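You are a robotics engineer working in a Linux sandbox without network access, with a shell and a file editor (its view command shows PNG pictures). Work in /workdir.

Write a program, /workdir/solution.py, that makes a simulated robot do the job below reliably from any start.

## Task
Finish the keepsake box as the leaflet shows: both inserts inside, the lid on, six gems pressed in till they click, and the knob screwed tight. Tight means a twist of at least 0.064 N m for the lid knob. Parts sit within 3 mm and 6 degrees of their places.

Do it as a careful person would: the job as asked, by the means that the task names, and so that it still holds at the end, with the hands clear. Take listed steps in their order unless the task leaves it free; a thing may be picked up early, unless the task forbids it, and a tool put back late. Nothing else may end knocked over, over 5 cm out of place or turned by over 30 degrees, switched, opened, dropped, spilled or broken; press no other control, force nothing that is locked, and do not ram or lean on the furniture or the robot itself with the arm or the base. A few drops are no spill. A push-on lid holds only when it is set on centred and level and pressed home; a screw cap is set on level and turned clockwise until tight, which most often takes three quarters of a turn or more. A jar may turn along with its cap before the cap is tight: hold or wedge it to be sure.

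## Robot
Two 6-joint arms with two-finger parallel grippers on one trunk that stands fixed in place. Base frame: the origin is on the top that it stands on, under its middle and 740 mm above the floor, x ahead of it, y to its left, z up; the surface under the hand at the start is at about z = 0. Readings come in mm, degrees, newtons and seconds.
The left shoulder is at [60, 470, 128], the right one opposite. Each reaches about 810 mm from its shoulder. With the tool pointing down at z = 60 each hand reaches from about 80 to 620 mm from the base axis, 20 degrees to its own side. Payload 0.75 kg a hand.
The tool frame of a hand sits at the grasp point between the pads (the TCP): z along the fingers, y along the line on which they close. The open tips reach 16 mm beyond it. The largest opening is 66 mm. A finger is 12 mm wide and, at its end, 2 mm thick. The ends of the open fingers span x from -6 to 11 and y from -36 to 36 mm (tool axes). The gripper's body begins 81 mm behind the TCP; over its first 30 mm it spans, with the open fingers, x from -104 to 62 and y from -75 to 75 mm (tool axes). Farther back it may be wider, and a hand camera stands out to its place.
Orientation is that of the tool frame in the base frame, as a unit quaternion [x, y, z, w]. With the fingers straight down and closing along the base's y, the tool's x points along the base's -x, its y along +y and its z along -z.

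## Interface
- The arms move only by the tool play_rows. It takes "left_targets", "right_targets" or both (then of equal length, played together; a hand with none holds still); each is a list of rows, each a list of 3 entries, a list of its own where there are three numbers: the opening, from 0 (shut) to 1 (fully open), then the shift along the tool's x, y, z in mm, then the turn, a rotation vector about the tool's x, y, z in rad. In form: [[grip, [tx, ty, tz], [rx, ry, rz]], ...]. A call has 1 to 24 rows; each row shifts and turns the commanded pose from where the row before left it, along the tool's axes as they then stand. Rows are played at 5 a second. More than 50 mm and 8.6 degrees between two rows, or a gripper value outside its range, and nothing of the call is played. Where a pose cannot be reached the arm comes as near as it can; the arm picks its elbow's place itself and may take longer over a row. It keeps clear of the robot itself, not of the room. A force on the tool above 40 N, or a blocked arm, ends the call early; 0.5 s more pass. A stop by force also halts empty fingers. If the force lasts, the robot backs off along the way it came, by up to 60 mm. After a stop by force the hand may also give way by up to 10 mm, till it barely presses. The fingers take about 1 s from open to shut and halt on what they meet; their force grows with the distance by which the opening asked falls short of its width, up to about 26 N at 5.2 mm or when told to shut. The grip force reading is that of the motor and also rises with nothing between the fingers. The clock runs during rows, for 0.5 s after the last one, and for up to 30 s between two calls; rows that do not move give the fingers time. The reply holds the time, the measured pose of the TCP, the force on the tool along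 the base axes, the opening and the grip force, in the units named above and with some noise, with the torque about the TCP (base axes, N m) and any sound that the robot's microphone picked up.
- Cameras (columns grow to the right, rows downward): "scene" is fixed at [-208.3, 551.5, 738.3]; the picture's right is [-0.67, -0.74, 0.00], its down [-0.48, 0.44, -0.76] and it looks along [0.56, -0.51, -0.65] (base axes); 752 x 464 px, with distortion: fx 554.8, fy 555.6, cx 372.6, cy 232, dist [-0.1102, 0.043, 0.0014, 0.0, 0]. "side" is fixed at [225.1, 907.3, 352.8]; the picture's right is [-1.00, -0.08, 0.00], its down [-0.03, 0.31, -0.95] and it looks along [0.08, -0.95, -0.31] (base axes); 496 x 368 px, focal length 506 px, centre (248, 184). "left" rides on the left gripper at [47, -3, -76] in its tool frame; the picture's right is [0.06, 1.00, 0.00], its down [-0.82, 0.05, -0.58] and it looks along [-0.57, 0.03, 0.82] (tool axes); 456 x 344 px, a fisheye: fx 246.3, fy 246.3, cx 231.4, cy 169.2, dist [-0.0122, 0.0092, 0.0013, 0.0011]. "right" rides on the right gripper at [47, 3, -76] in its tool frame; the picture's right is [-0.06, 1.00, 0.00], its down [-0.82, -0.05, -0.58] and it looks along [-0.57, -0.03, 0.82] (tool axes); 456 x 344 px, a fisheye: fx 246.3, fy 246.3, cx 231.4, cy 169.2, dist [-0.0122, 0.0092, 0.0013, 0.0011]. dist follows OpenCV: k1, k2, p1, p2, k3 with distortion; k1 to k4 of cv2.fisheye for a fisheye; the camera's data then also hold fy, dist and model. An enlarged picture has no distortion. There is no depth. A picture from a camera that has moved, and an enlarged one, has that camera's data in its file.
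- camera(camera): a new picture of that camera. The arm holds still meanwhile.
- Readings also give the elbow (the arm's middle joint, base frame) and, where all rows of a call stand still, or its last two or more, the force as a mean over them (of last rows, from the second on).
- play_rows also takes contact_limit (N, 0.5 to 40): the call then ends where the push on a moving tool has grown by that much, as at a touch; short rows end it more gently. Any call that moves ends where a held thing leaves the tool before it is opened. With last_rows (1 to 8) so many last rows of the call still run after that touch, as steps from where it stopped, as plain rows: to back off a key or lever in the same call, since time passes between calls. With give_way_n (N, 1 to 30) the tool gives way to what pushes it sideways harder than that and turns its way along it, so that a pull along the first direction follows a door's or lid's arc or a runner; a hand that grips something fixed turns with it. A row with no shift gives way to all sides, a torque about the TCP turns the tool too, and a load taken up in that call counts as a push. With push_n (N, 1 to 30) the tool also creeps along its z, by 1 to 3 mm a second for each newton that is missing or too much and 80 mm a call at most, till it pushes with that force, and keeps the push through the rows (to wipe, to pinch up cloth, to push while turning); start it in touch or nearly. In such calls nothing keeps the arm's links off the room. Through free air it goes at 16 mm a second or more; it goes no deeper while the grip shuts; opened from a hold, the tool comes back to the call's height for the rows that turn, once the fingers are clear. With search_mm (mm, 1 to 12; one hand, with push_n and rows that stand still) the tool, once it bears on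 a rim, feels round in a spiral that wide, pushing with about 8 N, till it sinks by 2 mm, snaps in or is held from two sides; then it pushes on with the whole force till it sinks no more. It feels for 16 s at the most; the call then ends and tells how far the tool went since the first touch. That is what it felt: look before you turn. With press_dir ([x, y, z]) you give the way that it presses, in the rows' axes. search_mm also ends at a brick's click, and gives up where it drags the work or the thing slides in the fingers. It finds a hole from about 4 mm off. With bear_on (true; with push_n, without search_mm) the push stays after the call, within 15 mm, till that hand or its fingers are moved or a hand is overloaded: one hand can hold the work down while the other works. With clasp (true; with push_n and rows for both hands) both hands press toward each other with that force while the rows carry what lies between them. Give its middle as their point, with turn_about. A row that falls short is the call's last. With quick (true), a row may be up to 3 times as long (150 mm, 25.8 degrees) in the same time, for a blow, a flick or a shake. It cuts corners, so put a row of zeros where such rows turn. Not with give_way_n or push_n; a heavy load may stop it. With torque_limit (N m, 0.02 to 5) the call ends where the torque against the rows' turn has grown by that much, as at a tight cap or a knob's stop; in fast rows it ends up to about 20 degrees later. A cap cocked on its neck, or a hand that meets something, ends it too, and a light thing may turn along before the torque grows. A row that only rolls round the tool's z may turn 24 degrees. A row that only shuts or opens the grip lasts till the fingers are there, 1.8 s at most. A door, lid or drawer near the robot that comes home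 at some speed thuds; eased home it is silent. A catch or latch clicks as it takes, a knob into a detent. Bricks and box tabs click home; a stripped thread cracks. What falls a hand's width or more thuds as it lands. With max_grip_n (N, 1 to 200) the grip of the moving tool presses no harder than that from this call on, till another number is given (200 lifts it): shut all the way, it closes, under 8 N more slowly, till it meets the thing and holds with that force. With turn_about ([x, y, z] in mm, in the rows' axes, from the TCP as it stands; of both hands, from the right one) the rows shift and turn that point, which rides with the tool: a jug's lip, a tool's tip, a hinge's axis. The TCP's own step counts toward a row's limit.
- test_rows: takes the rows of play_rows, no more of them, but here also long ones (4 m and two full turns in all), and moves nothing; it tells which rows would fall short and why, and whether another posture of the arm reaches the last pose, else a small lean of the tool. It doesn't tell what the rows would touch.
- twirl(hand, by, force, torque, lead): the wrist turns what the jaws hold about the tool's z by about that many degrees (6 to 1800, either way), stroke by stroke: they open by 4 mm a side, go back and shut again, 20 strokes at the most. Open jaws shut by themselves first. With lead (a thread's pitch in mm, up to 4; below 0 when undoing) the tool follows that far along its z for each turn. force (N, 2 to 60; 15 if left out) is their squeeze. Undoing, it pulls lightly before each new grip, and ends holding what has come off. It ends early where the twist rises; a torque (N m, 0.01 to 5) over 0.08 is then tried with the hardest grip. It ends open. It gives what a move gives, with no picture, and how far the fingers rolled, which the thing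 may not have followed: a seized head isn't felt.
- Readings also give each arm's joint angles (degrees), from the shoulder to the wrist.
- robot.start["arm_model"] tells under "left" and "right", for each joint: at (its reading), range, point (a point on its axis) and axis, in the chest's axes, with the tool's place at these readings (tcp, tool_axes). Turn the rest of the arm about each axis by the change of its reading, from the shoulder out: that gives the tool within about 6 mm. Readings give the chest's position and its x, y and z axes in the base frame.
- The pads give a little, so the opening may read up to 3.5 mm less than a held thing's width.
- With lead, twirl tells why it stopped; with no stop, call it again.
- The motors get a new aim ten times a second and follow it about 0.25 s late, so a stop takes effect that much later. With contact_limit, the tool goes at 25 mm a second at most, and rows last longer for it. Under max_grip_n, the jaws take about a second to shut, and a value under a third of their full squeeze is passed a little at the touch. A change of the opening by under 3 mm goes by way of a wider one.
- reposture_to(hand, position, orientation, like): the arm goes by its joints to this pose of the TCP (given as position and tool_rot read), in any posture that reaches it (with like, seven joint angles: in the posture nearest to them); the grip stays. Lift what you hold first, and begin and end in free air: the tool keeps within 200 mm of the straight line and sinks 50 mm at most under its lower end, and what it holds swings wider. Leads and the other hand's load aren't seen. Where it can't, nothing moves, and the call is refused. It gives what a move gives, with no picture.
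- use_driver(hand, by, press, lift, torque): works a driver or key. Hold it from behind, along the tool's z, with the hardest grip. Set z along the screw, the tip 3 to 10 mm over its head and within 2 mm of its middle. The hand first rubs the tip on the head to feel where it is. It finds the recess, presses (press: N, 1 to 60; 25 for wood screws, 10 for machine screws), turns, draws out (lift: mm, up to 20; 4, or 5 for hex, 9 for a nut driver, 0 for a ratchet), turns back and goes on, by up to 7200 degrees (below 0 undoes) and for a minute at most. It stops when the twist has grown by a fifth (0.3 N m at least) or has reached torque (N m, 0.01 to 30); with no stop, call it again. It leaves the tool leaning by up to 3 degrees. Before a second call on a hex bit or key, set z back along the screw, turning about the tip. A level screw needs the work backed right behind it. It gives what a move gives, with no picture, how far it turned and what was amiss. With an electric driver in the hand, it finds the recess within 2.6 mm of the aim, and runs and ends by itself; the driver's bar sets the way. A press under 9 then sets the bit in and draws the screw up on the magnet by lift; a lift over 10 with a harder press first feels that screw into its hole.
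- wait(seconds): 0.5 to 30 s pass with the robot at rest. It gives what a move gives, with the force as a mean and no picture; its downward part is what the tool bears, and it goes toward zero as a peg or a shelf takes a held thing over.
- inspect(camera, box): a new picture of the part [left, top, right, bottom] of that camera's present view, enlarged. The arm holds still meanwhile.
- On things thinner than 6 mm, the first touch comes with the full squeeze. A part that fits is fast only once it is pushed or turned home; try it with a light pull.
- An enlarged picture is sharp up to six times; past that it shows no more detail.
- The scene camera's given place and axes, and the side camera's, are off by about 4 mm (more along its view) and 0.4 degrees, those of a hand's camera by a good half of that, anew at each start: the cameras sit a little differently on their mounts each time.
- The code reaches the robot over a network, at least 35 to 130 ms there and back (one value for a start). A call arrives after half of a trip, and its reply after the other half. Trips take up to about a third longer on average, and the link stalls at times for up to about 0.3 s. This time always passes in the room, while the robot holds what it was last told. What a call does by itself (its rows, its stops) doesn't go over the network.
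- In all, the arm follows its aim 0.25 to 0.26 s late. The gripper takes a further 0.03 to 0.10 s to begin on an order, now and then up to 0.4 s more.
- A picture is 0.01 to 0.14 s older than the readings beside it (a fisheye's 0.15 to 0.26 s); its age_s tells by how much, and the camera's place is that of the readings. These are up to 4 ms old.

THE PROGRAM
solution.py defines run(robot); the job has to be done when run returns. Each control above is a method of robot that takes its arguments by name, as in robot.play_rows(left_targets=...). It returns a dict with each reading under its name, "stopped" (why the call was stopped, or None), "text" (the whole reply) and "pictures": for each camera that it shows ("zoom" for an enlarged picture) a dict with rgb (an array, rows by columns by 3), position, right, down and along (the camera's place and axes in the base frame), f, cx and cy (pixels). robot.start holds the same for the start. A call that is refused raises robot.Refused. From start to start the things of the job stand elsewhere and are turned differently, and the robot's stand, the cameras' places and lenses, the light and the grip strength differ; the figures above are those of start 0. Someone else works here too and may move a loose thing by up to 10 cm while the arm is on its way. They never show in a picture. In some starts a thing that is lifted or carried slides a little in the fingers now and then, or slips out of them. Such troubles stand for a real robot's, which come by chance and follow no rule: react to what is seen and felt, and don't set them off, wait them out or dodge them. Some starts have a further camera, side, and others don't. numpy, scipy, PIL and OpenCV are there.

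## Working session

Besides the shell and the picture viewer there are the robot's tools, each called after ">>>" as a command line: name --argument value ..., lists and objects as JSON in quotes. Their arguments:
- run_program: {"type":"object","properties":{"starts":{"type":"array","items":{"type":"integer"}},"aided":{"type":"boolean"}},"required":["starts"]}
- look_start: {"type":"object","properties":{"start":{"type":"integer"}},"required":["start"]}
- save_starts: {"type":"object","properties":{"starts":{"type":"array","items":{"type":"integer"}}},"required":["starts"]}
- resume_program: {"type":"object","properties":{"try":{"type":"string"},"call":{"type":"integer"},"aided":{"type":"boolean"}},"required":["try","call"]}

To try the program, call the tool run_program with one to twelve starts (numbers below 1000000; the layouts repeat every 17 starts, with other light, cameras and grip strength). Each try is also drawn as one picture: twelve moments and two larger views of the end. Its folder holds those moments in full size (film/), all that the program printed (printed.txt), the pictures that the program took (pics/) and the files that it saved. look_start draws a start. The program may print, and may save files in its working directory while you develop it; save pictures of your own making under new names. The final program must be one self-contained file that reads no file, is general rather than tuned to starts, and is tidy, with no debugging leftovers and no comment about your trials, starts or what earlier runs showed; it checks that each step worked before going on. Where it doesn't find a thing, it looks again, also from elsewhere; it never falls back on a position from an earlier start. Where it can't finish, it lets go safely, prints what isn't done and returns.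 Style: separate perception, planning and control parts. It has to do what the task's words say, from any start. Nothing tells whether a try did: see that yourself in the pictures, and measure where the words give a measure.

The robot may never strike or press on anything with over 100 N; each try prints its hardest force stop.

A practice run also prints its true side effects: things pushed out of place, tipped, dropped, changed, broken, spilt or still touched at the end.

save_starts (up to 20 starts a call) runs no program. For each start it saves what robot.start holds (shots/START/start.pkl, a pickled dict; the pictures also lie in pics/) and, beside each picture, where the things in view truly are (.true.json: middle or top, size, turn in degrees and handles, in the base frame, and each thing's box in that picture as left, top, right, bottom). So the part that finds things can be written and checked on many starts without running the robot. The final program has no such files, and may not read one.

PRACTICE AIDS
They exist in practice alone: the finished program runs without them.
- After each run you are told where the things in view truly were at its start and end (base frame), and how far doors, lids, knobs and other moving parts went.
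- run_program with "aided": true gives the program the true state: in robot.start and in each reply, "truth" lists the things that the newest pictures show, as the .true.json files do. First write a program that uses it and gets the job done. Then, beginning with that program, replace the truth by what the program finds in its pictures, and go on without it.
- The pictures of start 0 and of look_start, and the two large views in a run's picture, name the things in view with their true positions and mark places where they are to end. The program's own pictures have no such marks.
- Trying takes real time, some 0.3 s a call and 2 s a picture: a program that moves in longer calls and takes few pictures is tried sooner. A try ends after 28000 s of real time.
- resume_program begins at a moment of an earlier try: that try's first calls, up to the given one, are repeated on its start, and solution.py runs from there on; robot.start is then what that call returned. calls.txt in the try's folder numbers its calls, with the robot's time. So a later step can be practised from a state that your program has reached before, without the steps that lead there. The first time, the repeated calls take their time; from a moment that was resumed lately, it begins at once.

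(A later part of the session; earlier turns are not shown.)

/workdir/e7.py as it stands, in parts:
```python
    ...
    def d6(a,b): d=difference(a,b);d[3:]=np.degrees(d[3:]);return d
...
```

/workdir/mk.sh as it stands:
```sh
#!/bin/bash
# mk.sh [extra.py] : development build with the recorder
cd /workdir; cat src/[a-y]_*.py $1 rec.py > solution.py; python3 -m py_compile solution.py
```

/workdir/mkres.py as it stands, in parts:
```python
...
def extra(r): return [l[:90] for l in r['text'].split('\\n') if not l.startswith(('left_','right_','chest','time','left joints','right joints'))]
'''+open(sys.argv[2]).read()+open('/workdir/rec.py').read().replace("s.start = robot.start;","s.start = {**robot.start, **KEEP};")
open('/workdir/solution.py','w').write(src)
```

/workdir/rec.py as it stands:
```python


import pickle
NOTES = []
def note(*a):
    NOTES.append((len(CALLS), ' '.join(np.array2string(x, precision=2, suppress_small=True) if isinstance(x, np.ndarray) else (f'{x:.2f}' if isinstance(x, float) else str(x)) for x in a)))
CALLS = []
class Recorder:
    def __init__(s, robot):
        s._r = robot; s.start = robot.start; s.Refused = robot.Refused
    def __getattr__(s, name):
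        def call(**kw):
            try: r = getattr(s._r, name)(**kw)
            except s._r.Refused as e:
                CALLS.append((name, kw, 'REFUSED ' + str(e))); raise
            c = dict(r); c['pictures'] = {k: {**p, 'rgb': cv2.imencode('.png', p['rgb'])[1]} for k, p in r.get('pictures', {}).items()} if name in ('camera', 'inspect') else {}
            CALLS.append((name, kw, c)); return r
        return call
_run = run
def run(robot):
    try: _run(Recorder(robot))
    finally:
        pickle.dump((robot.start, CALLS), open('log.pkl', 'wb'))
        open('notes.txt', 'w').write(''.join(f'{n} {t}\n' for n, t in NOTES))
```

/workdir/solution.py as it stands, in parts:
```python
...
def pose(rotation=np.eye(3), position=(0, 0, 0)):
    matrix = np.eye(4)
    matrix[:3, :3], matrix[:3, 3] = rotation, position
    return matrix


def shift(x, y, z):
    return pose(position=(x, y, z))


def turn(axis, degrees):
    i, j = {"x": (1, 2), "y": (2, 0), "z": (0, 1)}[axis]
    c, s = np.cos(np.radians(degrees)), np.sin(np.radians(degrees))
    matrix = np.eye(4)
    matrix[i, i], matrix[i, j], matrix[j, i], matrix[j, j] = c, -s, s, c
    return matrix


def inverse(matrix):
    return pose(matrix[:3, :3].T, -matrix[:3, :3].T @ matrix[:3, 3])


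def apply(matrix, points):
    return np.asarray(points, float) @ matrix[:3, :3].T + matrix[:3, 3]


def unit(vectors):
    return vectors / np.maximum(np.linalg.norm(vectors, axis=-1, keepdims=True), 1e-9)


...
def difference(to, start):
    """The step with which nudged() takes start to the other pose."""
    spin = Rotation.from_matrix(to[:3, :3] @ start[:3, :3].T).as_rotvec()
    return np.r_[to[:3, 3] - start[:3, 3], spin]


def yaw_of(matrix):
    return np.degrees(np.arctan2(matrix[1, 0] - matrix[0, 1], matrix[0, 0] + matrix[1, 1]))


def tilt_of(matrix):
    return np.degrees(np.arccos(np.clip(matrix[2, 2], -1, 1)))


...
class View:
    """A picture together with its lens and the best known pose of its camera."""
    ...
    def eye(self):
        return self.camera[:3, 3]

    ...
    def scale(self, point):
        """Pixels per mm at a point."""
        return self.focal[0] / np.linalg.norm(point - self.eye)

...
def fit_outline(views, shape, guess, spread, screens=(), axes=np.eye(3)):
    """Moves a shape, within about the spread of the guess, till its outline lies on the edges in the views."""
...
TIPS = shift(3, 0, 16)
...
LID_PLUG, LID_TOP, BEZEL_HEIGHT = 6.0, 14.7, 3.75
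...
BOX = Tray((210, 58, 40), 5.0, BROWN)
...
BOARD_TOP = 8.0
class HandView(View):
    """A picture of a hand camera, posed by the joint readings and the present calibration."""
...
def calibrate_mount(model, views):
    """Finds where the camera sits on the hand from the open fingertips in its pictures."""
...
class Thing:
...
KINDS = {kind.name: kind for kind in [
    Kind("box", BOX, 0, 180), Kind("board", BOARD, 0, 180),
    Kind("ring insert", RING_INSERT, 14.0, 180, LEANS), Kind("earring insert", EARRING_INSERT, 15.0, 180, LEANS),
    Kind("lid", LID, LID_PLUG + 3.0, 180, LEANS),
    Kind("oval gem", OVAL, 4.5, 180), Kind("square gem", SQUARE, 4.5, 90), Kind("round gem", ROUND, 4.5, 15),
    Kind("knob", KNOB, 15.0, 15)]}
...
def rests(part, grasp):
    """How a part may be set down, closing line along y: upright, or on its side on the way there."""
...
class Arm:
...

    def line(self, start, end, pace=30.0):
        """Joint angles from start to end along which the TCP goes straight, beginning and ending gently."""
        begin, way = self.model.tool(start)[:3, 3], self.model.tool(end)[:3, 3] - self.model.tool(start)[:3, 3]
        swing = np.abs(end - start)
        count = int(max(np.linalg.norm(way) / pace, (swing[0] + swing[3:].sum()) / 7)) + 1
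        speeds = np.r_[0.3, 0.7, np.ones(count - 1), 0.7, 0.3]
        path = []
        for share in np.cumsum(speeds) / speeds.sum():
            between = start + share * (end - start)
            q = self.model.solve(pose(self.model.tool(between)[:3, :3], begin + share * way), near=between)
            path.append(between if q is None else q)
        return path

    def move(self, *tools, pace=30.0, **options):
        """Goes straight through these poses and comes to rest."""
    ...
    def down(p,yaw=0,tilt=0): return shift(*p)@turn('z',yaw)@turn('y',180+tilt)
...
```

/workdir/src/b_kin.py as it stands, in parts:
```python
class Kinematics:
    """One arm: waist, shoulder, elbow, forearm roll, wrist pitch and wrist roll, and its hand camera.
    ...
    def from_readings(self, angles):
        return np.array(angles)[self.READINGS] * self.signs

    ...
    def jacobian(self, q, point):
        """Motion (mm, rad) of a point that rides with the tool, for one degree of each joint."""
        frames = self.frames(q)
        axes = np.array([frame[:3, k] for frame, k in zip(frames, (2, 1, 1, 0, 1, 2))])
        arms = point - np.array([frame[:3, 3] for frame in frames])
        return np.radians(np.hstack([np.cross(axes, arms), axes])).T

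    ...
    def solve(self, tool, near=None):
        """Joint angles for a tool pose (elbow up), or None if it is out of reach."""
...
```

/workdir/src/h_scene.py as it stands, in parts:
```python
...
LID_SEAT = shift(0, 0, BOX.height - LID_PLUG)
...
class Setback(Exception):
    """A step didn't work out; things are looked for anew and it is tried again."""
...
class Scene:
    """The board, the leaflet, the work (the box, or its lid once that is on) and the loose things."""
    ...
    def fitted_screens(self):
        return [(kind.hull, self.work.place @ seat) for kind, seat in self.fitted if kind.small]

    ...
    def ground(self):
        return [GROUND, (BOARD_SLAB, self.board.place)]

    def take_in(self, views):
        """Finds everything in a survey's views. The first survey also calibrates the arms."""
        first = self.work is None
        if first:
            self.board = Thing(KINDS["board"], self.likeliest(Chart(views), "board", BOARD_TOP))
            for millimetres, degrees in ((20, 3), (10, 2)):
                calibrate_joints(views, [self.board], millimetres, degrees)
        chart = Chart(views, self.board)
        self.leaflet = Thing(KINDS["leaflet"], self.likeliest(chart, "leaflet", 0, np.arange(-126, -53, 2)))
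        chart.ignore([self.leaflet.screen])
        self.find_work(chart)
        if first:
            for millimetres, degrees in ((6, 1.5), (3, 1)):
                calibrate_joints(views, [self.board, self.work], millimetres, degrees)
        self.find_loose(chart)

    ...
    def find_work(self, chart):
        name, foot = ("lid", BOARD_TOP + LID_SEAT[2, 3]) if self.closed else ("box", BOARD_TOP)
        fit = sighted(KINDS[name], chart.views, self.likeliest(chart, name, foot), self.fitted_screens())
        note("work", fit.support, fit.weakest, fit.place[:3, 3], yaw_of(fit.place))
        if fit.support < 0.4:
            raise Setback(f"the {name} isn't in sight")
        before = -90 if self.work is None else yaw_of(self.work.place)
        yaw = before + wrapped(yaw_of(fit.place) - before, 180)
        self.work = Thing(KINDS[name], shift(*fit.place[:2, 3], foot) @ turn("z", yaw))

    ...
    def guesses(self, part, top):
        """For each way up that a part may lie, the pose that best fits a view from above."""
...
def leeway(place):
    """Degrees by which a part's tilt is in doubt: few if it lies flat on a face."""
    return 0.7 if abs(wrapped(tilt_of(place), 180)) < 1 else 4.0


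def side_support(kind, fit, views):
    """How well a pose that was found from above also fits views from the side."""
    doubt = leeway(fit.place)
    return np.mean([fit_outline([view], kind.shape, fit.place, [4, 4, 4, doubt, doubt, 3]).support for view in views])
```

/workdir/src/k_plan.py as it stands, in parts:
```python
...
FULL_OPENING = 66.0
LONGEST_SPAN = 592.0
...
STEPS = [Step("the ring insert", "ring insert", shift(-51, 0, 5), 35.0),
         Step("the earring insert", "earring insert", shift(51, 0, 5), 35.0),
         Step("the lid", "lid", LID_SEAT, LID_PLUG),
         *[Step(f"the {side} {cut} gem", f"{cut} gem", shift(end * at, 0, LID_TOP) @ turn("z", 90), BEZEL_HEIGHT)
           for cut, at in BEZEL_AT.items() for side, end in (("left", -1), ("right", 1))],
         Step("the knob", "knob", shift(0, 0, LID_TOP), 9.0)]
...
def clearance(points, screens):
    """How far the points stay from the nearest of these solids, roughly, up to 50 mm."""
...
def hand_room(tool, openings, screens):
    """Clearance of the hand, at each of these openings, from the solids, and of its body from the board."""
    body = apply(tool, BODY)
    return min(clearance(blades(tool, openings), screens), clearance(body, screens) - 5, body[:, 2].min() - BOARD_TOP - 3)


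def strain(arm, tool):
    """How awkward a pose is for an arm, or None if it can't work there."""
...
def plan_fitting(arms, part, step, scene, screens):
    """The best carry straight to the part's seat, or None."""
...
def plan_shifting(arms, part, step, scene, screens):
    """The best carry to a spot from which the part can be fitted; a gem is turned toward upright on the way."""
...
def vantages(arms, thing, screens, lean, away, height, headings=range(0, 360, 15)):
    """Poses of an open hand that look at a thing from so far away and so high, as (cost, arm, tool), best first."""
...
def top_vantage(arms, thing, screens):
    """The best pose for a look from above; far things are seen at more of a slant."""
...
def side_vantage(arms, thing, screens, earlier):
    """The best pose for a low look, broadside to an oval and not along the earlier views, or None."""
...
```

```bash
cd /workdir; cat > src/m_arm.py <<'EOF'


# ======================================================================================
# Control: one arm
# ======================================================================================

class Load:
    """A part in a hand. hold: the tool's pose in the part's frame; origin: where the tool picked it up."""

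    def __init__(self, part, grasp, hold, origin, width):
        self.part, self.grasp, self.hold, self.origin, self.width = part, grasp, hold, origin, width


class Arm:
    """Moves one arm by joint angles. The motors' model makes the rows; the calibrated one places the tool."""

    SHAKE = np.array([0.4, 0.6, -0.6, 0.35, 0.35, 0.5])
    SHOULDER, ROLL = np.eye(6)[1], np.eye(6)[5]
    SHOULDER_LAG = 0.0016  # degrees for each mm of reach
    YIELD = np.array([0, 0.216, 0.252, 0, 0, 0]) * 1.0  # degrees for each newton on a lever of 1 m

    def __init__(self, robot, side):
        self.robot, self.side = robot, side
        self.motors, self.model = Kinematics(robot.start, side), Kinematics(robot.start, side)
        self.lens = View(robot.start["pictures"][side])
        self.load, self.parked, self.settled, self.clicks = None, False, False, 0
        self.read(robot.start)
        self.aim, self.opening = self.q.copy(), FULL_OPENING

    def read(self, reply):
        side = self.side
        angles = self.motors.from_readings(reply[side + "_joint angles"])
        tool = pose(Rotation.from_quat(reply[side + "_tool_rot"]).as_matrix(), reply[side + "_position"])
        solved = self.motors.solve(tool, near=angles)
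        self.q = solved if solved is not None and np.abs(solved - angles).max() < 1 else angles
        self.width = reply[side + "_grip_width"]
        self.twist = -np.dot(reply[side + "_moment"], tool[:3, 2])
        self.listen(reply)

    def listen(self, reply):
        self.clicks += any(sound in str(reply.get("heard")) for sound in ("snap", "click"))
        if reply.get("heard") or reply.get("stopped") or "out of reach" in reply.get("text", ""): note("REPLY", self.side, reply.get("heard"), reply.get("stopped"), [l for l in reply["text"].split("\n") if "reach" in l])

    @property
    def tool(self):
        return self.model.tool(self.q)

    def play(self, path, **options):
        """Goes through a list of joint angles; tells whether it was stopped. A load that is lost is a setback."""
        poses = [self.motors.tool(q) for q in [self.aim, *path]]
        steps = [inverse(before) @ after for before, after in zip(poses, poses[1:])]
        rows = [[self.opening / FULL_OPENING, step[:3, 3].tolist(), difference(step, np.eye(4))[3:].tolist()]
                for step in steps]
        self.settled = False
        for first in range(0, len(rows), 24):
            reply = self.robot.play_rows(**{self.side + "_targets": rows[first:first + 24]}, **options)
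            self.read(reply)
            stopped = bool(reply["stopped"]) or "out of reach" in reply["text"]
            self.aim = self.q.copy() if stopped else np.array(path[:first + 24][-1])
            self.check_load()
            if stopped:
                return True
        return False

    def check_load(self):
        if self.load:
            part = self.load.part
            part.place = self.tool @ inverse(self.load.hold)
            if self.width < self.load.width - 4:
                self.load = None
                raise Setback(f"the {part.kind.name} slipped out of the fingers")

    def joints(self, tool):
        q = self.model.solve(tool)
        if q is None or self.model.room(q) < 0:
            raise Setback("a pose is out of reach")
        return q

    def move(self, *tools, pace=30.0):
        """Goes straight through these poses and comes to rest."""
        path = [self.aim]
        for tool in tools:
            path += self.model.line(path[-1], self.joints(tool), pace)
        if self.play(path[1:] + path[-1:] * 2):
            raise Setback("the hand was stopped on its way")

    def rise(self, height, pace=15.0):
        self.move(raised(self.model, self.model.tool(self.aim), self.tool[2, 3] + height), pace=pace)

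    def settle(self, q):
        """Comes to these joint angles more closely than friction allows, by a shaking that dies away."""
        path = self.model.line(self.aim, q) if np.abs(q - self.aim).max() > 1.5 else []
        if self.play(path + [q + self.SHAKE * size * (-1) ** n for n, size in enumerate(np.linspace(3, 0, 11))] + [q, q]):
            raise Setback("the hand was stopped on its way")
        self.aim, self.settled = self.q.copy(), True

    def poise(self, tool, height, tolerance):
        """Settles so that turning the shoulder alone takes the tool down, by about this height, to the pose."""
        q = self.joints(tool)
        goal = q + self.SHOULDER * height / self.model.jacobian(q, tool[:3, 3])[2, 1]
        for attempt in range(7):
            if self.settled and self.miss(tool) < tolerance * (1 + attempt / 7):
                break
            if attempt > 1:
                self.aim += (goal - self.q) * (attempt - 1) / attempt
            self.settle(goal)
        note("poised", attempt, self.miss(tool), d6(self.model.tool(self.landing(tool)), tool)[3:])

    def landing(self, tool):
        """The joint angles at which the shoulder alone brings the TCP to the height of the pose."""
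        q = self.q.copy()
        for _ in range(3):
            here = self.model.tool(q)[:3, 3]
            q[1] += (tool[2, 3] - here[2]) / self.model.jacobian(q, here)[2, 1]
        return q

    def miss(self, tool):
        """By how much the hand would miss the pose if it were lowered from here; 3 degrees count as 1 mm."""
        error = difference(self.model.tool(self.landing(tool)), tool)
        return max(np.linalg.norm(error[:3]), np.degrees(np.linalg.norm(error[3:])) / 3)

    def lower(self, tool):
        """Turns the shoulder till the TCP is as low as the pose or rests on something; returns the height left.

        Friction holds the other joints meanwhile. After a settling, the first part of the way takes up the lag.
        """
        for _ in range(4):
            height, change = (self.tool - tool)[2, 3], (self.landing(tool) - self.q)[1]
            if height < 0.7:
                break
            lagging = self.settled
            if lagging:
                change = 0.55 * change + self.SHOULDER_LAG * np.linalg.norm(tool[:2, 3] - self.model.shoulder[:2])
            stopped = self.glide(self.SHOULDER * change, 3 + int(height / 8))
            if stopped or not lagging and height > 3 and (self.tool - tool)[2, 3] > 0.6 * height:
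                break
        return (self.tool - tool)[2, 3]

    def glide(self, change, rows, **options):
        """Changes the joints' aims evenly, and rests."""
        return self.play([self.aim + change * min(row / rows, 1) for row in range(1, rows + 3)], **options)

    def bearing(self, newtons):
        """By how much the joints' aims must lie beyond a thing to press straight down on it with this force."""
        return self.YIELD * newtons * -np.degrees(self.model.jacobian(self.q, self.tool[:3, 3])[2]) / 1000

    def press(self, forces, enough=lambda: False):
        """Presses straight down with each force in turn, till it is enough, and eases off again."""
        start, bearing = self.aim.copy(), self.bearing(1.0)
        for newtons in forces:
            if enough():
                break
            if self.glide(start + bearing * newtons - self.aim, 3):
                return
            note("pressed", newtons, self.tool[:3, 3])
        if not np.array_equal(start, self.aim):
            self.glide(start - self.aim, 3)

    def feel_in(self, newtons):
        """Presses down and feels round in a spiral till the load sinks into place."""
        self.play([self.aim] * 10, push_n=newtons, search_mm=5, press_dir=(-self.tool[2, :3]).tolist())
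        self.aim = self.q.copy()

    def grip(self, opening, **options):
        self.load, self.opening = None, float(np.clip(opening, 0, FULL_OPENING))
        self.play([self.aim] * 3, **options)

    def look(self, points=None, margin=10.0):
        """A picture from the hand: all of it, or enlarged round these points with a margin in mm."""
        if points is None:
            reply = self.robot.camera(camera=self.side)
        else:
            self.lens.camera = self.tool @ self.model.mount
            pixels, pad = self.lens.pixels(points), margin * self.lens.scale(np.mean(points, axis=0))
            low = np.clip(pixels.min(axis=0) - pad, 0, self.lens.size - 40)
            box = np.r_[low, np.clip(pixels.max(axis=0) + pad, low + 40, self.lens.size)]
            reply = self.robot.inspect(camera=self.side, box=box.astype(int).tolist())
        self.listen(reply)
        return HandView(reply["pictures"][self.side if points is None else "zoom"], self.model, self.q, self.width)
EOF
python3 - <<'EOF'
p='/workdir/src/m_arm.py';s=open(p).read()
s=s.replace("0, 0, 0]) * 1.0  #","0, 0, 0])  #");open(p,'w').write(s)
p='/workdir/src/b_kin.py';s=open(p).read()
s+='''
    def line(self, start, end, pace=30.0):
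        """Joint angles from start to end along which the TCP goes straight, beginning and ending gently."""
        begin, finish = self.tool(start)[:3, 3], self.tool(end)[:3, 3]
        swing = np.abs(end - start)
        count = int(max(np.linalg.norm(finish - begin) / pace, (swing[0] + swing[3:].sum()) / 7)) + 1
        speeds = np.r_[0.3, 0.7, np.ones(count - 1), 0.7, 0.3]
        path = []
        for share in np.cumsum(speeds) / speeds.sum():
            between = start + share * (end - start)
            q = self.solve(pose(self.tool(between)[:3, :3], begin + share * (finish - begin)), near=between)
            path.append(between if q is None else q)
        return path
'''
open(p,'w').write(s)
p='/workdir/src/k_plan.py';s=open(p).read()
s+='''

def raised(model, tool, height):
    """The pose raised to a height, drawn in toward the shoulder as far as the reach calls for."""
    tool = shift(0, 0, max(height - tool[2, 3], 0)) @ tool
    wrist = model.wrist(tool)
    excess = np.hypot(*wrist[:2]) - np.sqrt(max((LONGEST_SPAN + 5) ** 2 - wrist[2] ** 2, 1))
    return shift(*(-max(excess, 0) * unit(wrist[:2])), 0) @ tool


def route(arm, goal, screens):
    """The poses on the way to the goal: up, across as low as is safe, and down."""
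    model, here = arm.model, arm.model.tool(arm.aim)
    if np.linalg.norm((goal - here)[:2, 3]) < 20 and np.abs(arm.joints(goal) - arm.aim)[3:].max() < 15:
        return [goal]
    carried = apply(inverse(arm.load.hold), arm.load.part.kind.hull.vertices) if arm.load else np.zeros((1, 3))
    routes = []
    for height in (115, 145, 180, 220):
        ends = [raised(model, end, height) for end in (here, goal)]
        tools = [model.tool(q) for q in model.line(*[arm.joints(end) for end in ends])]
        room = min(min(hand_room(tool, (FULL_OPENING,), screens), clearance(apply(tool, carried), screens)) for tool in tools)
        routes.append((room, [via for via, end in zip(ends, (here, goal)) if end[2, 3] < height - 5] + [goal]))
        if room > 15:
            break
    note("route", height, room) if height > 115 else None
    return max(routes, key=lambda route: route[0])[1]


def survey_poses(side, round_):
    """Poses from which one hand sees its half of the table; each round looks from somewhere else."""
    mirror = 1 if side == "left" else -1
    back, out, twist = ((0, 0, 0), (25, 50, 30), (40, -30, -30))[round_ % 3]
    return [shift(x - back, mirror * (y + out), z) @ turn("z", mirror * (yaw + twist)) @ turn("y", 180 + lean)
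            for x, y, z, yaw, lean in ((340, 130, 220, -90, 0), (450, 250, 250, 0, 0), (320, 240, 290, 0, 0),
                                       (190 + back, 240, 290, 0, 8), (300, 260, 240, 90, 0))]


def park_pose(side):
    return shift(230, 400 if side == "left" else -400, 220) @ turn("y", 180)
'''
open(p,'w').write(s)
EOF
cat > src/p_job.py <<'EOF'


# ======================================================================================
# Control: looking, carrying and fitting
# ======================================================================================

FAR_LOOK, NEAR_LOOK = [4, 4, 2, 0.5, 0.5, 1], [1.5, 1.5, 1.5, 0.5, 0.5, 0.5]
KNOB_GRIP, KNOB_BEARING, KNOB_TWIST, KNOB_STROKE = 16.0, 7.0, 0.11, 160.0


def refit(thing, views, spread, screens=(), axes=np.eye(3), least=0.3):
    """Updates a thing's pose from new views; it is a setback if the thing isn't there."""
    fit = fit_outline(views, thing.shape, thing.place, spread, screens, axes)
    note("fit", thing.kind.name, fit.support, fit.weakest, fit.count, d6(fit.place, thing.place))
    if fit.support < least:
        raise Setback(f"the {thing.kind.name} isn't where it was")
    thing.place = fit.place
    return fit


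class Worker:
    """Both arms and what they can do. One works at a time while the other is parked."""

    def __init__(self, robot):
        self.arms = [Arm(robot, "left"), Arm(robot, "right")]
        self.scene, self.surveys = Scene(), 0

    def park(self, arm):
        if not arm.parked:
            arm.move(*route(arm, park_pose(arm.side), self.scene.screens()))
            arm.parked = True

    def go(self, arm, tool, opening=None):
        self.park(self.arms[arm is self.arms[0]])
        arm.parked = False
        if opening is not None:
            arm.opening = opening
        arm.move(*route(arm, tool, self.scene.screens(arm.load and arm.load.part)))

    def survey(self):
        """Looks over the whole table with both hands and finds everything anew."""
        views, self.surveys = [], self.surveys + 1
        for arm in self.arms:
            own = []
            for tool in survey_poses(arm.side, self.surveys - 1):
                if strain(arm, shift(0, 0, -35) @ tool) is not None:
                    self.go(arm, tool, FULL_OPENING)
                    own.append(arm.look())
            if self.scene.work is None:
                calibrate_mount(arm.model, own)
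            views += own
        self.scene.take_in(views)

    def examine(self, part):
        """Finds how a loose part lies: from above and, as a small one may be upside down, from the side."""
        screens = self.scene.screens(part) + self.scene.ground()[1:]
        arm, tool = top_vantage(self.arms, part, screens)
        self.go(arm, tool, FULL_OPENING)
        fits = self.scene.guesses(part, arm.look(part.points, 18))
        scores, sides = np.array([fit.support for fit in fits]), []
        note("examine", part.kind.name, arm.side, scores, np.array([tilt_of(fit.place) for fit in fits]))
        if scores.max() < 0.3:
            raise Setback(f"what was taken for the {part.kind.name} is something else")
        scores[0] += 0.03
        while len(fits) > 1 and len(sides) < 3 and np.diff(np.sort(scores))[-1] < (0.15 if sides else 0.3):
            part.place = fits[np.argmax(scores)].place
            vantage = side_vantage(self.arms, part, screens, sides)
            if vantage is None:
                break
            self.go(*vantage, FULL_OPENING)
            sides.append(vantage[0].look(part.points, 14))
            scores += [side_support(part.kind, fit, sides[-1], screens) for fit in fits]
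            note("side", vantage[0].side, scores)
        part.place = fits[np.argmax(scores)].place
        note("lies", part.middle, tilt_of(part.place), yaw_of(part.place))

    def pick(self, part, arm, grasp):
        """Takes a part, checks the fingers' opening, lifts it and sees how it sits in them."""
        doubt = leeway(part.place)
        self.go(arm, raised(arm.model, part.place @ grasp.hold, (part.place @ grasp.hold)[2, 3] + 45), grasp.opening)
        views = [arm.look(part.points, 12)]
        refit(part, views, [4, 4, 2, doubt, doubt, 3])
        arm.poise(part.place @ grasp.hold, 20, 2.0)
        views.append(arm.look(part.points, 6))
        refit(part, views, [1.5, 1.5, 2, doubt, doubt, 2])
        arm.poise(part.place @ grasp.hold, 20, 1.1)
        left = arm.lower(part.place @ grasp.hold)
        note("lowered", left, d6(arm.tool, part.place @ grasp.hold))
        origin = arm.tool
        arm.grip(0, max_grip_n=200)
        note("gripped", arm.width, grasp.width)
        if not -4.5 < arm.width - grasp.width < 3:
            arm.grip(grasp.opening)
            raise Setback(f"the fingers missed the {part.kind.name}")
        arm.load = Load(part, grasp, inverse(part.place) @ origin, origin, arm.width)
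        arm.rise(40)
        self.see_hold(arm, arm.look(part.points, 8))

    def see_hold(self, arm, view):
        """Sees how the load sits in the fingers, in which it may have slid or swung."""
        load = arm.load
        refit(load.part, [view], [2, 1, 1.5, 1, 3, 1.5], axes=arm.tool)
        load.hold = inverse(load.part.place) @ arm.tool
        note("hold", d6(inverse(load.hold), inverse(load.grasp.hold)), arm.width)

    def set_down(self, arm, tool):
        """Lowers the load till it stands, with the tool at about this pose, and lets go."""
        self.go(arm, raised(arm.model, tool, tool[2, 3] + 30))
        arm.poise(tool, 18, 3.0)
        left = arm.lower(shift(0, 0, -3) @ tool)
        note("set down", left)
        arm.grip(arm.load.grasp.opening)
        arm.rise(45)

    def recover(self):
        """After a setback: a load goes back to where it came from, and the hands rise clear."""
        for arm in self.arms:
            if not arm.parked:
                arm.rise(max(100 - arm.tool[2, 3], 5))
                if arm.load:
                    self.set_down(arm, arm.load.origin)

    def install(self, step):
        """Fetches a part, by stopovers if it lies badly or far off, and fits it."""
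        scene = self.scene
        parts = [part for part in scene.loose if part.kind is step.kind]
        if not parts:
            raise Setback(f"no loose {step.kind.name} is in sight")
        seat = scene.work.place @ step.seat
        part = sorted(parts, key=lambda part: np.linalg.norm((part.place - seat)[:2, 3]))[0]
        for _ in range(5):
            self.examine(part)
            situation = self.arms, part, step, scene, scene.screens(part)
            plan = plan_fitting(*situation) or plan_shifting(*situation)
            if plan is None:
                raise Setback(f"no hand can take the {part.kind.name} where it lies")
            note("PLAN", step.label, plan.arm.side, plan.grasp.yaw, plan.grasp.lean, plan.final, plan.cost, plan.place[:3, 3], tilt_of(plan.place))
            self.pick(part, plan.arm, plan.grasp)
            if plan.final:
                return self.fit(plan.arm, step, inverse(scene.work.place) @ plan.place)
            self.set_down(plan.arm, plan.place @ plan.arm.load.hold)
        raise Setback(f"the {part.kind.name} won't lie so that it can be fitted")

    def fit(self, arm, step, seat):
        part = arm.load.part
        if not part.kind.small:
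            self.fit_large(arm, step, seat)
        elif part.kind.name == "knob":
            self.fit_knob(arm, step, seat)
        else:
            self.fit_gem(arm, step, seat)
        self.scene.loose.remove(part)
        self.scene.add(step)

    def entry(self, arm, step, seat, sunk=0.0):
        """The tool's pose at which its load has gone so far into its seat."""
        return self.scene.work.place @ shift(0, 0, step.entry - sunk) @ seat @ arm.load.hold

    def see_work(self, arm, seat, views, spread):
        """Adds a view past the load to the others and updates the work's pose from them."""
        part, work = arm.load.part, self.scene.work
        around = apply(work.place @ shift(*seat[:3, 3]), [(x, y, 0) for x in (-42, 42) for y in (-30, 30)])
        view = arm.look(np.vstack([around, part.points]) if part.kind.small else np.vstack([work.points, part.points]))
        self.see_hold(arm, view)
        view.screens.append(part.screen)
        return refit(work, views + [view], spread, self.scene.fitted_screens()), view

    def align(self, arm, step, seat):
        """Brings the load over its seat, looks at both, and lowers it till the two just meet."""
        part, work, views = arm.load.part, self.scene.work, []
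        self.scene.level_work()
        goal = self.entry(arm, step, seat)
        if part.kind.small:
            self.go(arm, shift(0, 0, 30) @ goal)
            self.see_work(arm, seat, [], FAR_LOOK)
        else:
            self.go(arm, aside(arm, goal, work))
            fit, view = self.see_work(arm, seat, [], FAR_LOOK)
            if fit.weakest < 0.25:
                raise Setback("the box isn't where it was")
            views.append(view)
            arm.move(shift(0, 0, 20) @ self.entry(arm, step, seat))
        arm.poise(self.entry(arm, step, seat), 16, 1.5)
        self.see_work(arm, seat, views, NEAR_LOOK)
        arm.poise(self.entry(arm, step, seat), 16, 0.7)
        left = arm.lower(self.entry(arm, step, seat))
        note("entry", left, d6(arm.tool, self.entry(arm, step, seat)))

    def fit_large(self, arm, step, seat):
        """An insert goes in as far as the fingers allow and slides home; the lid is pressed home."""
        part, lid = arm.load.part, step.kind.name == "lid"
        self.align(arm, step, seat)
        depth = LID_PLUG if lid else part.kind.tips - 1
        home = self.entry(arm, step, seat, depth)
        left = arm.lower(shift(0, 0, -3 * lid) @ home) - 3 * lid
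        note("down", left, d6(arm.tool, home))
        if left > depth / 2:
            arm.feel_in(10)
            note("felt", d6(arm.tool, home))
        if lid:
            arm.press([10, 20])
        if (arm.tool - home)[2, 3] > 0.6 * depth:
            raise Setback(f"the {part.kind.name} doesn't go in")
        arm.grip(arm.width + 8)
        arm.rise(40)
        self.check_large(arm, step)

    def check_large(self, arm, step):
        """Sees from above and from the side that an insert or the lid sits in its place."""
        scene = self.scene
        part = Thing(step.kind, scene.work.place @ step.seat)
        views = []
        for lean, away, height in ((0, 20, 170), (-25, 150, 140)):
            across = [yaw_of(part.place) + side + extra for side in (-90, 90) for extra in (-20, 0, 20)]
            for _, _, tool in vantages([arm], part, scene.screens(), lean, away, height, across)[:1]:
                self.go(arm, tool, FULL_OPENING)
                views.append(arm.look(scene.work.points))
        error = scene.seat_error(step, views)
        note("check", len(views), error)

    def fit_gem(self, arm, step, seat):
        """Presses a gem into its bezel till it clicks: in the fingers if they allow it, else with their tips."""
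        part, clicks = arm.load.part, arm.clicks
        self.align(arm, step, seat)
        arm.lower(self.entry(arm, step, seat, 7))
        note("down", d6(arm.tool, self.entry(arm, step, seat, 3.75)))
        arm.press([6, 12], lambda: arm.clicks > clicks)
        self.see_work(arm, seat, [], NEAR_LOOK)
        note("in seat", d6(part.place, self.scene.work.place @ seat), arm.clicks - clicks)
        attitude = pose(arm.tool[:3, :3])
        arm.grip(arm.width + 7)
        arm.rise(25)
        if arm.clicks == clicks:
            part.place = self.scene.work.place @ seat
            touch = shift(*apply(part.place, (0, 0, part.kind.high[2]))) @ attitude @ inverse(TIPS)
            arm.grip(3)
            arm.poise(touch, 14, 1.2)
            arm.lower(shift(0, 0, -3) @ touch)
            arm.press([6, 12, 20, 28], lambda: arm.clicks > clicks)
            note("tip press", d6(arm.tool, touch), arm.clicks - clicks)
            arm.rise(30)
        if arm.clicks == clicks:
            print(f"No click was heard from {step.label}.")

    def fit_knob(self, arm, step, seat):
        """Sets the knob on its stud and screws it down, bearing on it so that the lid stays put."""
        self.align(arm, step, seat)
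        left = arm.lower(self.entry(arm, step, seat, 8))
        note("down", left)
        if left > 5:
            arm.feel_in(8)
            note("felt", d6(arm.tool, self.entry(arm, step, seat, 8)))
        opening, turned, tight = arm.width + 10, 0.0, False
        arm.grip(0, max_grip_n=KNOB_GRIP)
        while not tight and turned < 1800:
            if arm.aim[5] > KNOB_STROKE - 40:
                arm.grip(opening)
                arm.glide(arm.ROLL * (-KNOB_STROKE - arm.aim[5]), 18)
                arm.grip(0)
            start = arm.q[5]
            tight = self.stroke(arm)
            turned += arm.q[5] - start
            note("stroke", turned, tight, arm.tool[:3, 3], arm.width)
        arm.grip(opening)
        arm.rise(50)
        if not tight:
            raise Setback("the knob doesn't get tight")

    def stroke(self, arm):
        """Turns the knob clockwise as far as the wrist goes; tells whether it got tight."""
        bearing, running, high = arm.bearing(KNOB_BEARING), None, 0
        arm.glide(bearing, 3)
        while arm.aim[5] < KNOB_STROKE - 1 and high < 2:
            by = min(10 if running is None or high else 40, KNOB_STROKE - arm.aim[5])
            stopped = arm.glide(arm.ROLL * by, 3 + int(by / 12))
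            running = arm.twist if running is None else running
            high = high + 1 if arm.twist - running > KNOB_TWIST else 0
            note("roll", arm.q[5], arm.twist, stopped)
        arm.glide(-bearing, 3)
        return high >= 2


# ======================================================================================
# The job
# ======================================================================================

ATTEMPTS = 5


def carry_out(worker, step):
    """Does one step, looking round anew and trying again after each setback; tells whether it is done."""
    for attempt in range(ATTEMPTS):
        try:
            if attempt or worker.scene.work is None:
                worker.recover()
                worker.survey()
            worker.install(step)
            return True
        except Setback as setback:
            print(f"Fitting {step.label}: {setback}.")
            note("SETBACK", setback)
    return False


def run(robot):
    worker, undone = Worker(robot), list(STEPS)
    for step in STEPS:
        if carry_out(worker, step):
            undone.remove(step)
        elif not step.kind.small:
            break
    worker.recover()
    for arm in worker.arms:
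        worker.park(arm)
    print("Not done: " + ", ".join(step.label for step in undone) + "." if undone else "The keepsake box is finished.")
EOF
python3 - <<'EOF'
p='/workdir/src/k_plan.py';s=open(p).read()
s+='''

def aside(arm, goal, work):
    """A pose near the goal from which the camera sees past a large load, down on one end of the box."""
    along, across = work.place[:3, 0], work.place[:3, 1]
    along, across = along * np.sign(along @ goal[:3, 0]), across * np.sign(across @ (arm.model.shoulder - goal[:3, 3]))
    end = work.kind.high[0] - along @ (goal[:3, 3] + 47 * goal[:3, 0] - 76 * goal[:3, 2] - work.place[:3, 3])
    tool = shift(*(along * (end + 12) + across * 48)) @ goal
    return raised(arm.model, tool, tool[2, 3] + 24)
'''
open(p,'w').write(s)
p='/workdir/src/h_scene.py';s=open(p).read()
s=s.replace('''    def take_in(self, views):''','''    def level_work(self):
        """Drops what earlier looks made of the work's height and tilt; it stands on the board."""
        foot = BOARD_TOP + self.closed * LID_SEAT[2, 3]
        self.work.place = shift(*self.work.place[:2, 3], foot) @ turn("z", yaw_of(self.work.place))

    def add(self, step):
        self.fitted.append((step.kind, step.seat))
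        if step.kind.name == "lid":
            self.work = Thing(step.kind, self.work.place @ step.seat)

    def seat_error(self, step, views):
        """By how much an insert or the lid is off its seat in the box."""
        box = self.work
        cover = [(step.kind.hull, box.place @ step.seat)] if step.kind.name == "lid" else []
        box.place = (f := fit_outline(views, box.shape, box.place, [3, 3, 2, 0.5, 0.5, 1], cover)).place
        walls = [] if cover else [(wall, box.place) for wall in BOX.walls]
        fit = fit_outline(views, step.kind.shape, box.place @ step.seat, [2, 2, 3, 2, 2, 1.5], walls)
        return f.support, f.count, fit.support, fit.count, d6(fit.place, box.place @ step.seat).round(1).tolist()

    def take_in(self, views):''')
s=s.replace('''        self.work = Thing(KINDS[name], shift(*fit.place[:2, 3], foot) @ turn("z", yaw))''','''        self.work = Thing(KINDS[name], shift(*fit.place[:2, 3], foot) @ turn("z", yaw))''')
s=s.replace('''def side_support(kind, fit, views):
    """How well a pose that was found from above also fits views from the side."""
    doubt = leeway(fit.place)
    return np.mean([fit_outline([view], kind.shape, fit.place, [4, 4, 4, doubt, doubt, 3]).support for view in views])''','''def side_support(kind, fit, view, screens):
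    """How well a pose that was found from above also fits a view from the side."""
    doubt = leeway(fit.place)
    return fit_outline([view], kind.shape, fit.place, [4, 4, 4, doubt, doubt, 3], screens).support''')
open(p,'w').write(s)
p='/workdir/rec.py';s=open(p).read()
s=s.replace("CALLS = []","CALLS = []\ndef d6(a,b):\n    d=difference(a,b);d[3:]=np.degrees(d[3:]);return d")
open(p,'w').write(s)
EOF
./mk.sh; python3 -m pyflakes solution.py 2>/dev/null | head; wc -l solution.py
```

```text
1760 solution.py
```

>>> run_program --starts '[17]' --aided true

```text
start 17: the program ran to its end; ended at 1548 s after 679 calls; force stops 0; side effects: none; picture: runs/017_start17/film.png
truly, at the start (base frame, mm): ring insert middle [264.0, 269.0, 20.0], turned -128.0 degrees; earring insert middle [213.0, -136.0, 19.0], turned 92.0 degrees; keepsake box lid middle [393.0, 331.0, 20.0], turned 109.0 degrees; oval gem middle [527.0, -204.0, 6.0], turned -135.0 degrees; oval gem middle [295.0, -22.0, 14.0], turned 38.0 degrees; square gem middle [210.0, -290.0, 14.0], turned -93.0 degrees; square gem middle [474.0, -224.0, 14.0], turned -24.0 degrees; round gem middle [229.0, 3.0, 14.0], turned -153.0 degrees; round gem middle [330.0, -104.0, 14.0], turned -132.0 degrees; lid knob middle [334.0, -393.0, 14.0], turned -29.0 degrees; yellow oval gem middle [320.0, -173.0, 14.0], turned -70.0 degrees; keepsake box middle [370.0, 37.0, 28.0], turned -90.0 degrees; keepsake box project board middle [350.0, 37.0, 4.0], turned -90.0 degrees; red square gem middle [265.0, -228.0, 14.0], turned -70.0 degrees; keepsake box leaflet middle [600.0, 37.0, 133.0], turned -90.0 degrees
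truly, at the end (base frame, mm): ring insert middle [385.0, 47.0, 26.0], turned -89.0 degrees; earring insert middle [387.0, -56.0, 25.0], turned 91.0 degrees; keepsake box lid middle [387.0, -4.0, 54.0], turned 91.0 degrees; oval gem middle [387.0, -40.0, 64.0], turned -90.0 degrees; oval gem middle [386.0, 32.0, 65.0], turned 92.0 degrees; square gem middle [388.0, -66.0, 64.0], turned -91.0 degrees; square gem middle [385.0, 58.0, 66.0], turned 73.0 degrees; round gem middle [384.0, 83.0, 64.0], turned -158.0 degrees; round gem middle [389.0, -91.0, 64.0], turned -80.0 degrees; lid knob middle [387.0, -4.0, 71.0], turned -29.0 degrees; red square gem middle [265.0, -228.0, 14.0], turned -70.0 degrees; pink t-shirt middle [326.0, 576.0, 32.0], its own corners (two of the hem, then the upper outer ends) [[241.0, 562.0, 2.0], [318.0, 580.0, 1.0], [374.0, 478.0, 1.0], [269.0, 650.0, 1.0]], the middle of its top edge [416.0, 549.0, 2.0], 20% lying open; yellow oval gem middle [320.0, -173.0, 14.0], turned -70.0 degrees; keepsake box project board middle [350.0, 37.0, 4.0], turned -90.0 degrees
Fitting the knob: the knob doesn't get tight.
Fitting the knob: no loose knob is in sight.
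Fitting the knob: no loose knob is in sight.
Fitting the knob: no loose knob is in sight.
Fitting the knob: no loose knob is in sight.
Not done: the knob.
```

```bash
cd /workdir
cut -c1-170 runs/017_start17/notes.txt | grep -v -e ' found ' | awk 'NR<=150'
```

```text
24 work 0.73 0.70 [373.87  35.85   7.48] 89.14
27 examine ring insert left [0.68] [0.08]
27 lies [275.43 265.48  17.24] 0.08 51.77
27 PLAN the ring insert left 180 0 True -0.94 [375.01  85.59  13.  ] 0.00
30 fit ring insert 0.62 0.48 188 [-3.78  0.1   6.7   0.05 -0.06  0.1 ]
31 poised 1 1.32 [-0.36  0.01 -0.07]
32 fit ring insert 0.58 0.48 375 [-0.26 -0.19  0.67  0.9  -0.73  0.1 ]
32 poised 0 0.65 [-1.34  0.66 -0.17]
34 lowered 0.24 [ 0.87 -0.22  0.24 -1.33  0.52 -0.2 ]
35 gripped 44.90 46.00
37 fit ring insert 0.70 0.56 189 [ 1.09  0.08  0.8   0.45 -0.17 -0.49]
37 hold [ 1.08 -0.25 -0.65  0.55  1.84  0.3 ] 44.90
39 fit ring insert 0.75 0.68 179 [ 0.39 -0.03 -0.03 -0.42 -0.33  0.21]
39 hold [ 1.05  0.14 -0.61  0.22  1.41  0.1 ] 44.90
39 fit box 0.78 0.62 223 [ 1.12 -1.35  2.26 -0.27 -0.1  -0.03]
41 poised 1 1.23 [ 0.26 -0.22  0.26]
42 fit ring insert 0.73 0.61 189 [-0.31  0.14  0.28  0.02 -0.29 -0.23]
42 hold [ 1.17 -0.16 -0.9  -0.07  1.43  0.34] 44.90
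42 fit box 0.81 0.63 498 [-0.6   0.31  0.92  0.23 -0.05  0.12]
43 poised 1 0.66 [ 0.07  0.26 -0.07]
45 entry -0.41 [-0.14  0.35 -0.41  0.09  0.17 -0.11]
49 down 0.71 [-1.12  1.1   0.71  1.08  0.96 -0.13]
56 check 2 (np.float64(0.7395101127023889), 682, np.float64(0.3990429916276922), 121, [0.8, 0.1, 0.5, 0.1, -0.1, -0.1])
60 examine earring insert right [0.89] [0.24]
60 lies [ 216.58 -135.66   20.5 ] 0.24 92.17
60 PLAN the earring insert right 0 0 True -0.17 [374.32 -15.92  17.71] 0.58
62 fit earring insert 0.85 0.73 279 [-0.5  -0.62  0.49  0.33 -0.08  0.09]
63 poised 1 0.49 [-0.07 -0.36  0.12]
64 fit earring insert 0.84 0.71 553 [ 0.01  0.34  0.1   0.1  -0.1   0.04]
64 poised 0 0.76 [-0.16 -0.26  0.08]
67 lowered -2.43 [-0.07 -1.72 -2.43 -0.67 -0.15  0.1 ]
68 gripped 44.90 46.00
70 fit earring insert 0.81 0.77 261 [-0.15 -1.23  0.29 -0.44  0.22 -0.  ]
70 hold [-0.84  0.13 -2.66 -0.36 -0.24  0.1 ] 44.90
72 fit earring insert 0.81 0.72 261 [ 0.06 -0.13 -0.17 -0.38 -0.28  0.01]
72 hold [-0.71  0.07 -2.5  -0.08  0.14  0.08] 44.90
72 fit box 0.72 0.60 206 [ 0.61  0.18  2.39  0.15 -0.17  0.37]
74 poised 1 1.09 [0.01 0.03 0.13]
75 fit earring insert 0.80 0.75 261 [-0.05  0.04  0.33  0.63  0.1  -0.03]
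75 hold [-0.76  0.11 -2.82 -0.18 -0.48  0.12] 44.90
75 fit box 0.71 0.56 479 [-0.55 -0.22  1.22 -0.15 -0.21 -0.18]
76 poised 1 0.48 [ 0.02  0.27 -0.22]
78 entry 0.59 [-0.13 -0.6   0.59  0.01  0.23 -0.22]
80 down 3.21 [-0.28 -1.14  3.21 -0.88  0.79 -0.22]
87 check 2 (np.float64(0.6299402189181902), 681, np.float64(0.6196189238368947), 232, [-0.7, -0.3, 0.3, 0.0, -1.2, -0.4])
91 examine lid left [0.87] [0.63]
91 lies [401.57 328.35  18.29] 0.63 108.68
91 PLAN the lid left 180 0 True 0.50 [375.34  34.47  48.02] 0.99
93 fit lid 0.95 0.94 613 [-0.73 -0.53  1.25  0.31  0.27  0.2 ]
95 poised 2 0.69 [-0.05  0.13  0.06]
96 fit lid 0.89 0.86 1261 [ 0.23  0.12  0.46  0.28 -0.17  0.03]
96 poised 0 0.63 [-0.35  0.23  0.02]
99 lowered 0.58 [ 1.27 -0.32  0.58 -0.42 -0.17 -0.01]
100 gripped 57.40 58.00
102 fit lid 0.92 0.90 639 [ 1.52 -0.47  0.55 -0.42 -0.37 -0.15]
102 hold [-0.01  0.16 -0.06 -0.2  -0.06  0.15] 57.40
104 fit lid 0.93 0.91 606 [0.04 0.03 0.06 0.04 0.01 0.01]
104 hold [ 0.02  0.2  -0.12 -0.19 -0.02  0.15] 57.40
104 fit box 0.81 0.54 173 [ 0.27 -1.23  1.82 -0.27  0.11 -0.25]
106 poised 1 1.15 [ 0.27 -0.61 -0.09]
107 fit lid 0.93 0.90 616 [-0.08  0.   -0.14 -0.01  0.2  -0.  ]
107 hold [ 0.02  0.12  0.02  0.01 -0.03  0.15] 57.40
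107 fit box 0.81 0.55 173 [-0.05 -0.03  0.02 -0.05  0.1  -0.03]
109 poised 2 0.21 [-0.16  0.11 -0.12]
113 entry 1.61 [ 0.82 -0.37  1.61 -0.29 -0.17 -0.06]
114 down 7.30 [ 1.03 -0.73  7.3  -0.13 -0.18 -0.06]
115 REPLY left None stopped in row 10 (left hand): it sank and bears again, or is held from two sides; the commanded pose is now the measured one []
115 felt [-3.27  1.85  0.3  -0.3  -0.16 -0.01]
116 pressed 10 [372.91  32.55  69.18]
117 pressed 20 [372.82  32.74  69.09]
126 check 2 (np.float64(0.7513664268758611), 164, np.float64(0.8075981951721877), 1038, [-1.1, 0.0, 0.6, -0.3, 0.3, -0.3])
128 examine oval gem left [0.62 0.61 0.4 ] [  0.18 179.79  85.13]
134 side right [1.37 1.11 0.69]
134 lies [300.52 -24.32  15.03] 0.18 125.40
134 PLAN the left oval gem left 180 0 True 2.88 [373.42  73.22  60.02] 0.24
140 fit oval gem 0.76 0.68 169 [-0.66 -1.29 -0.28  0.22 -0.2   2.49]
141 poised 1 0.75 [ 0.15 -0.03  0.19]
142 fit oval gem 0.58 0.42 409 [-0.33  0.47  2.73  0.08 -0.03 -1.03]
142 poised 0 0.88 [-0.19 -0.13  1.21]
145 lowered -0.43 [ 1.51 -0.88 -0.43 -0.48 -0.39  1.2 ]
146 gripped 14.70 16.00
148 fit oval gem 0.78 0.72 146 [ 0.35  0.73  1.51  0.19 -0.71 -0.44]
148 hold [ 2.24  0.17 -1.97 -0.67  0.32  1.62] 14.70
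150 fit oval gem 0.57 0.42 60 [ 0.97  0.41 -0.05 -0.09  1.03  0.07]
150 hold [ 1.27  0.58 -1.92 -0.58  1.36  1.53] 14.70
150 fit lid 0.89 0.86 398 [-0.34 -0.24  3.05  0.28 -0.01 -0.24]
152 poised 2 1.59 [-0.26 -0.22 -0.01]
153 fit oval gem 0.88 0.74 52 [ 0.03 -0.17 -1.96  0.17  1.03 -0.95]
153 hold [ 1.34  0.48  0.05 -0.73  2.42  2.45] 14.60
153 fit lid 0.88 0.85 388 [ 0.02 -0.48  0.11 -0.05 -0.15 -0.12]
156 poised 3 0.90 [0.05 0.   0.09]
160 entry 0.68 [ 0.44 -1.22  0.68 -0.36 -0.43  0.1 ]
162 REPLY left snap None []
163 REPLY left pop None []
164 down [ 1.07 -0.53 -0.4   0.34  0.24  0.11]
165 fit oval gem 0.45 0.33 52 [ 0.96  0.65 -0.4  -0.06  0.9   0.06]
165 hold [ 0.37  1.09  0.49 -0.68  3.31  2.39] 14.50
165 fit lid 0.82 0.75 289 [ 0.13 -0.65  0.23 -0.04 -0.    0.03]
165 in seat [ 1.83  0.88 -0.99  0.32  1.14  0.13] 1
171 examine oval gem right [0.6  0.59 0.43] [  0.07 179.83  87.29]
175 side right [1.44 1.16 0.68]
175 lies [ 529.13 -210.9     5.98] 0.07 137.00
175 PLAN the right oval gem right 90 9 False 5.44 [ 458.5  -120.71    8.  ] 0.00
179 fit oval gem 0.67 0.29 183 [-0.81  1.05 -2.49 -0.42  0.41 -3.24]
181 poised 2 2.42 [-0.16  0.47 -0.2 ]
182 fit oval gem 0.50 0.35 433 [ 0.05  0.17  2.31 -0.4   0.43 -0.27]
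183 poised 1 0.69 [-0.05 -0.21 -0.07]
185 lowered 0.11 [ 0.65 -0.9   0.11 -0.16 -0.25  0.14]
186 gripped 25.60 27.00
188 fit oval gem 0.71 0.32 168 [-1.17 -1.65 -1.39 -1.07  1.55 -0.65]
188 hold [-2.03 -0.79  1.27  0.48 -1.92  0.87] 25.60
192 poised 1 0.89 [-0.44 -0.19 -0.12]
196 set down 1.79
200 examine oval gem right [0.63 0.59 0.35] [  0.24 179.9   85.3 ]
203 side right [1.5  1.16 0.74]
203 lies [ 459.52 -123.02   13.33] 0.24 62.25
203 PLAN the right oval gem right 0 0 True 2.31 [372.7   -0.64  59.96] 0.25
206 fit oval gem 0.64 0.57 169 [ 2.4   0.68  1.18 -0.08  0.04  0.62]
207 poised 1 1.91 [ 0.35 -0.39  0.4 ]
208 fit oval gem 0.52 0.36 402 [-0.27 -0.33  2.11  0.06  0.26  1.01]
209 poised 1 0.94 [-0.01  0.28 -0.11]
211 lowered 0.29 [-0.19  0.87  0.29 -0.02  0.04 -0.09]
212 gripped 14.60 16.00
214 fit oval gem 0.57 0.51 131 [ 0.16  1.3  -1.18 -0.73  0.43 -0.85]
214 hold [-0.59 -0.16  1.43 -0.07  0.79  0.77] 14.60
217 fit oval gem 0.93 0.83 61 [-0.62 -0.04 -0.88 -0.15  0.35 -0.92]
217 hold [-1.21 -0.11  2.31 -0.24  0.44  1.7 ] 14.50
217 fit lid 0.83 0.81 377 [-0.63  0.92  3.71 -0.13 -0.17  0.1 ]
218 poised 1 1.36 [-0.65 -0.57 -0.08]
219 fit oval gem 0.93 0.85 55 [-0.05 -0.01  0.06  0.03  0.67 -0.35]
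219 hold [-1.27 -0.1   2.25 -0.21 -0.22  2.05] 14.50
219 fit lid 0.83 0.78 341 [0.07 0.22 0.42 0.19 0.   0.06]
223 poised 4 1.07 [ 0.02 -0.1  -0.03]
225 entry -0.59 [ 0.02 -0.57 -0.59 -0.21  0.05 -0.02]
227 down [ 0.52  0.34 -0.04 -0.1   0.05 -0.02]
228 pressed 6 [370.38   1.32  81.89]
229 pressed 12 [369.89   1.22  81.19]
231 fit oval gem 0.71 0.57 45 [-0.68  0.16 -0.99  0.02 -0.47 -0.05]
231 hold [-1.95 -0.28  3.23 -0.2   0.25  2.1 ] 14.40
231 fit lid 0.84 0.76 273 [-0.13  0.51 -0.22 -0.07  0.02  0.01]
231 in seat [-1.04  0.41 -3.45 -0.35 -0.21  0.03] 0
235 poised 1 1.00 [-0.46  0.16  0.09]
238 pressed 6 [368.25   1.47  92.49]
239 REPLY right snap None []
239 pressed 12 [367.45   1.29  90.68]
240 tip press [-1.5   0.28  1.54 -0.12  0.23  0.21] 1
243 examine square gem right [0.84 0.83 0.73] [  0.14 179.73  88.74]
246 side right [1.82 1.33 1.22]
246 lies [ 475.63 -228.4    14.59] 0.14 -24.27
246 PLAN the left square gem right 90 3 False 5.31 [279.6   40.51   8.  ] 0.00
```

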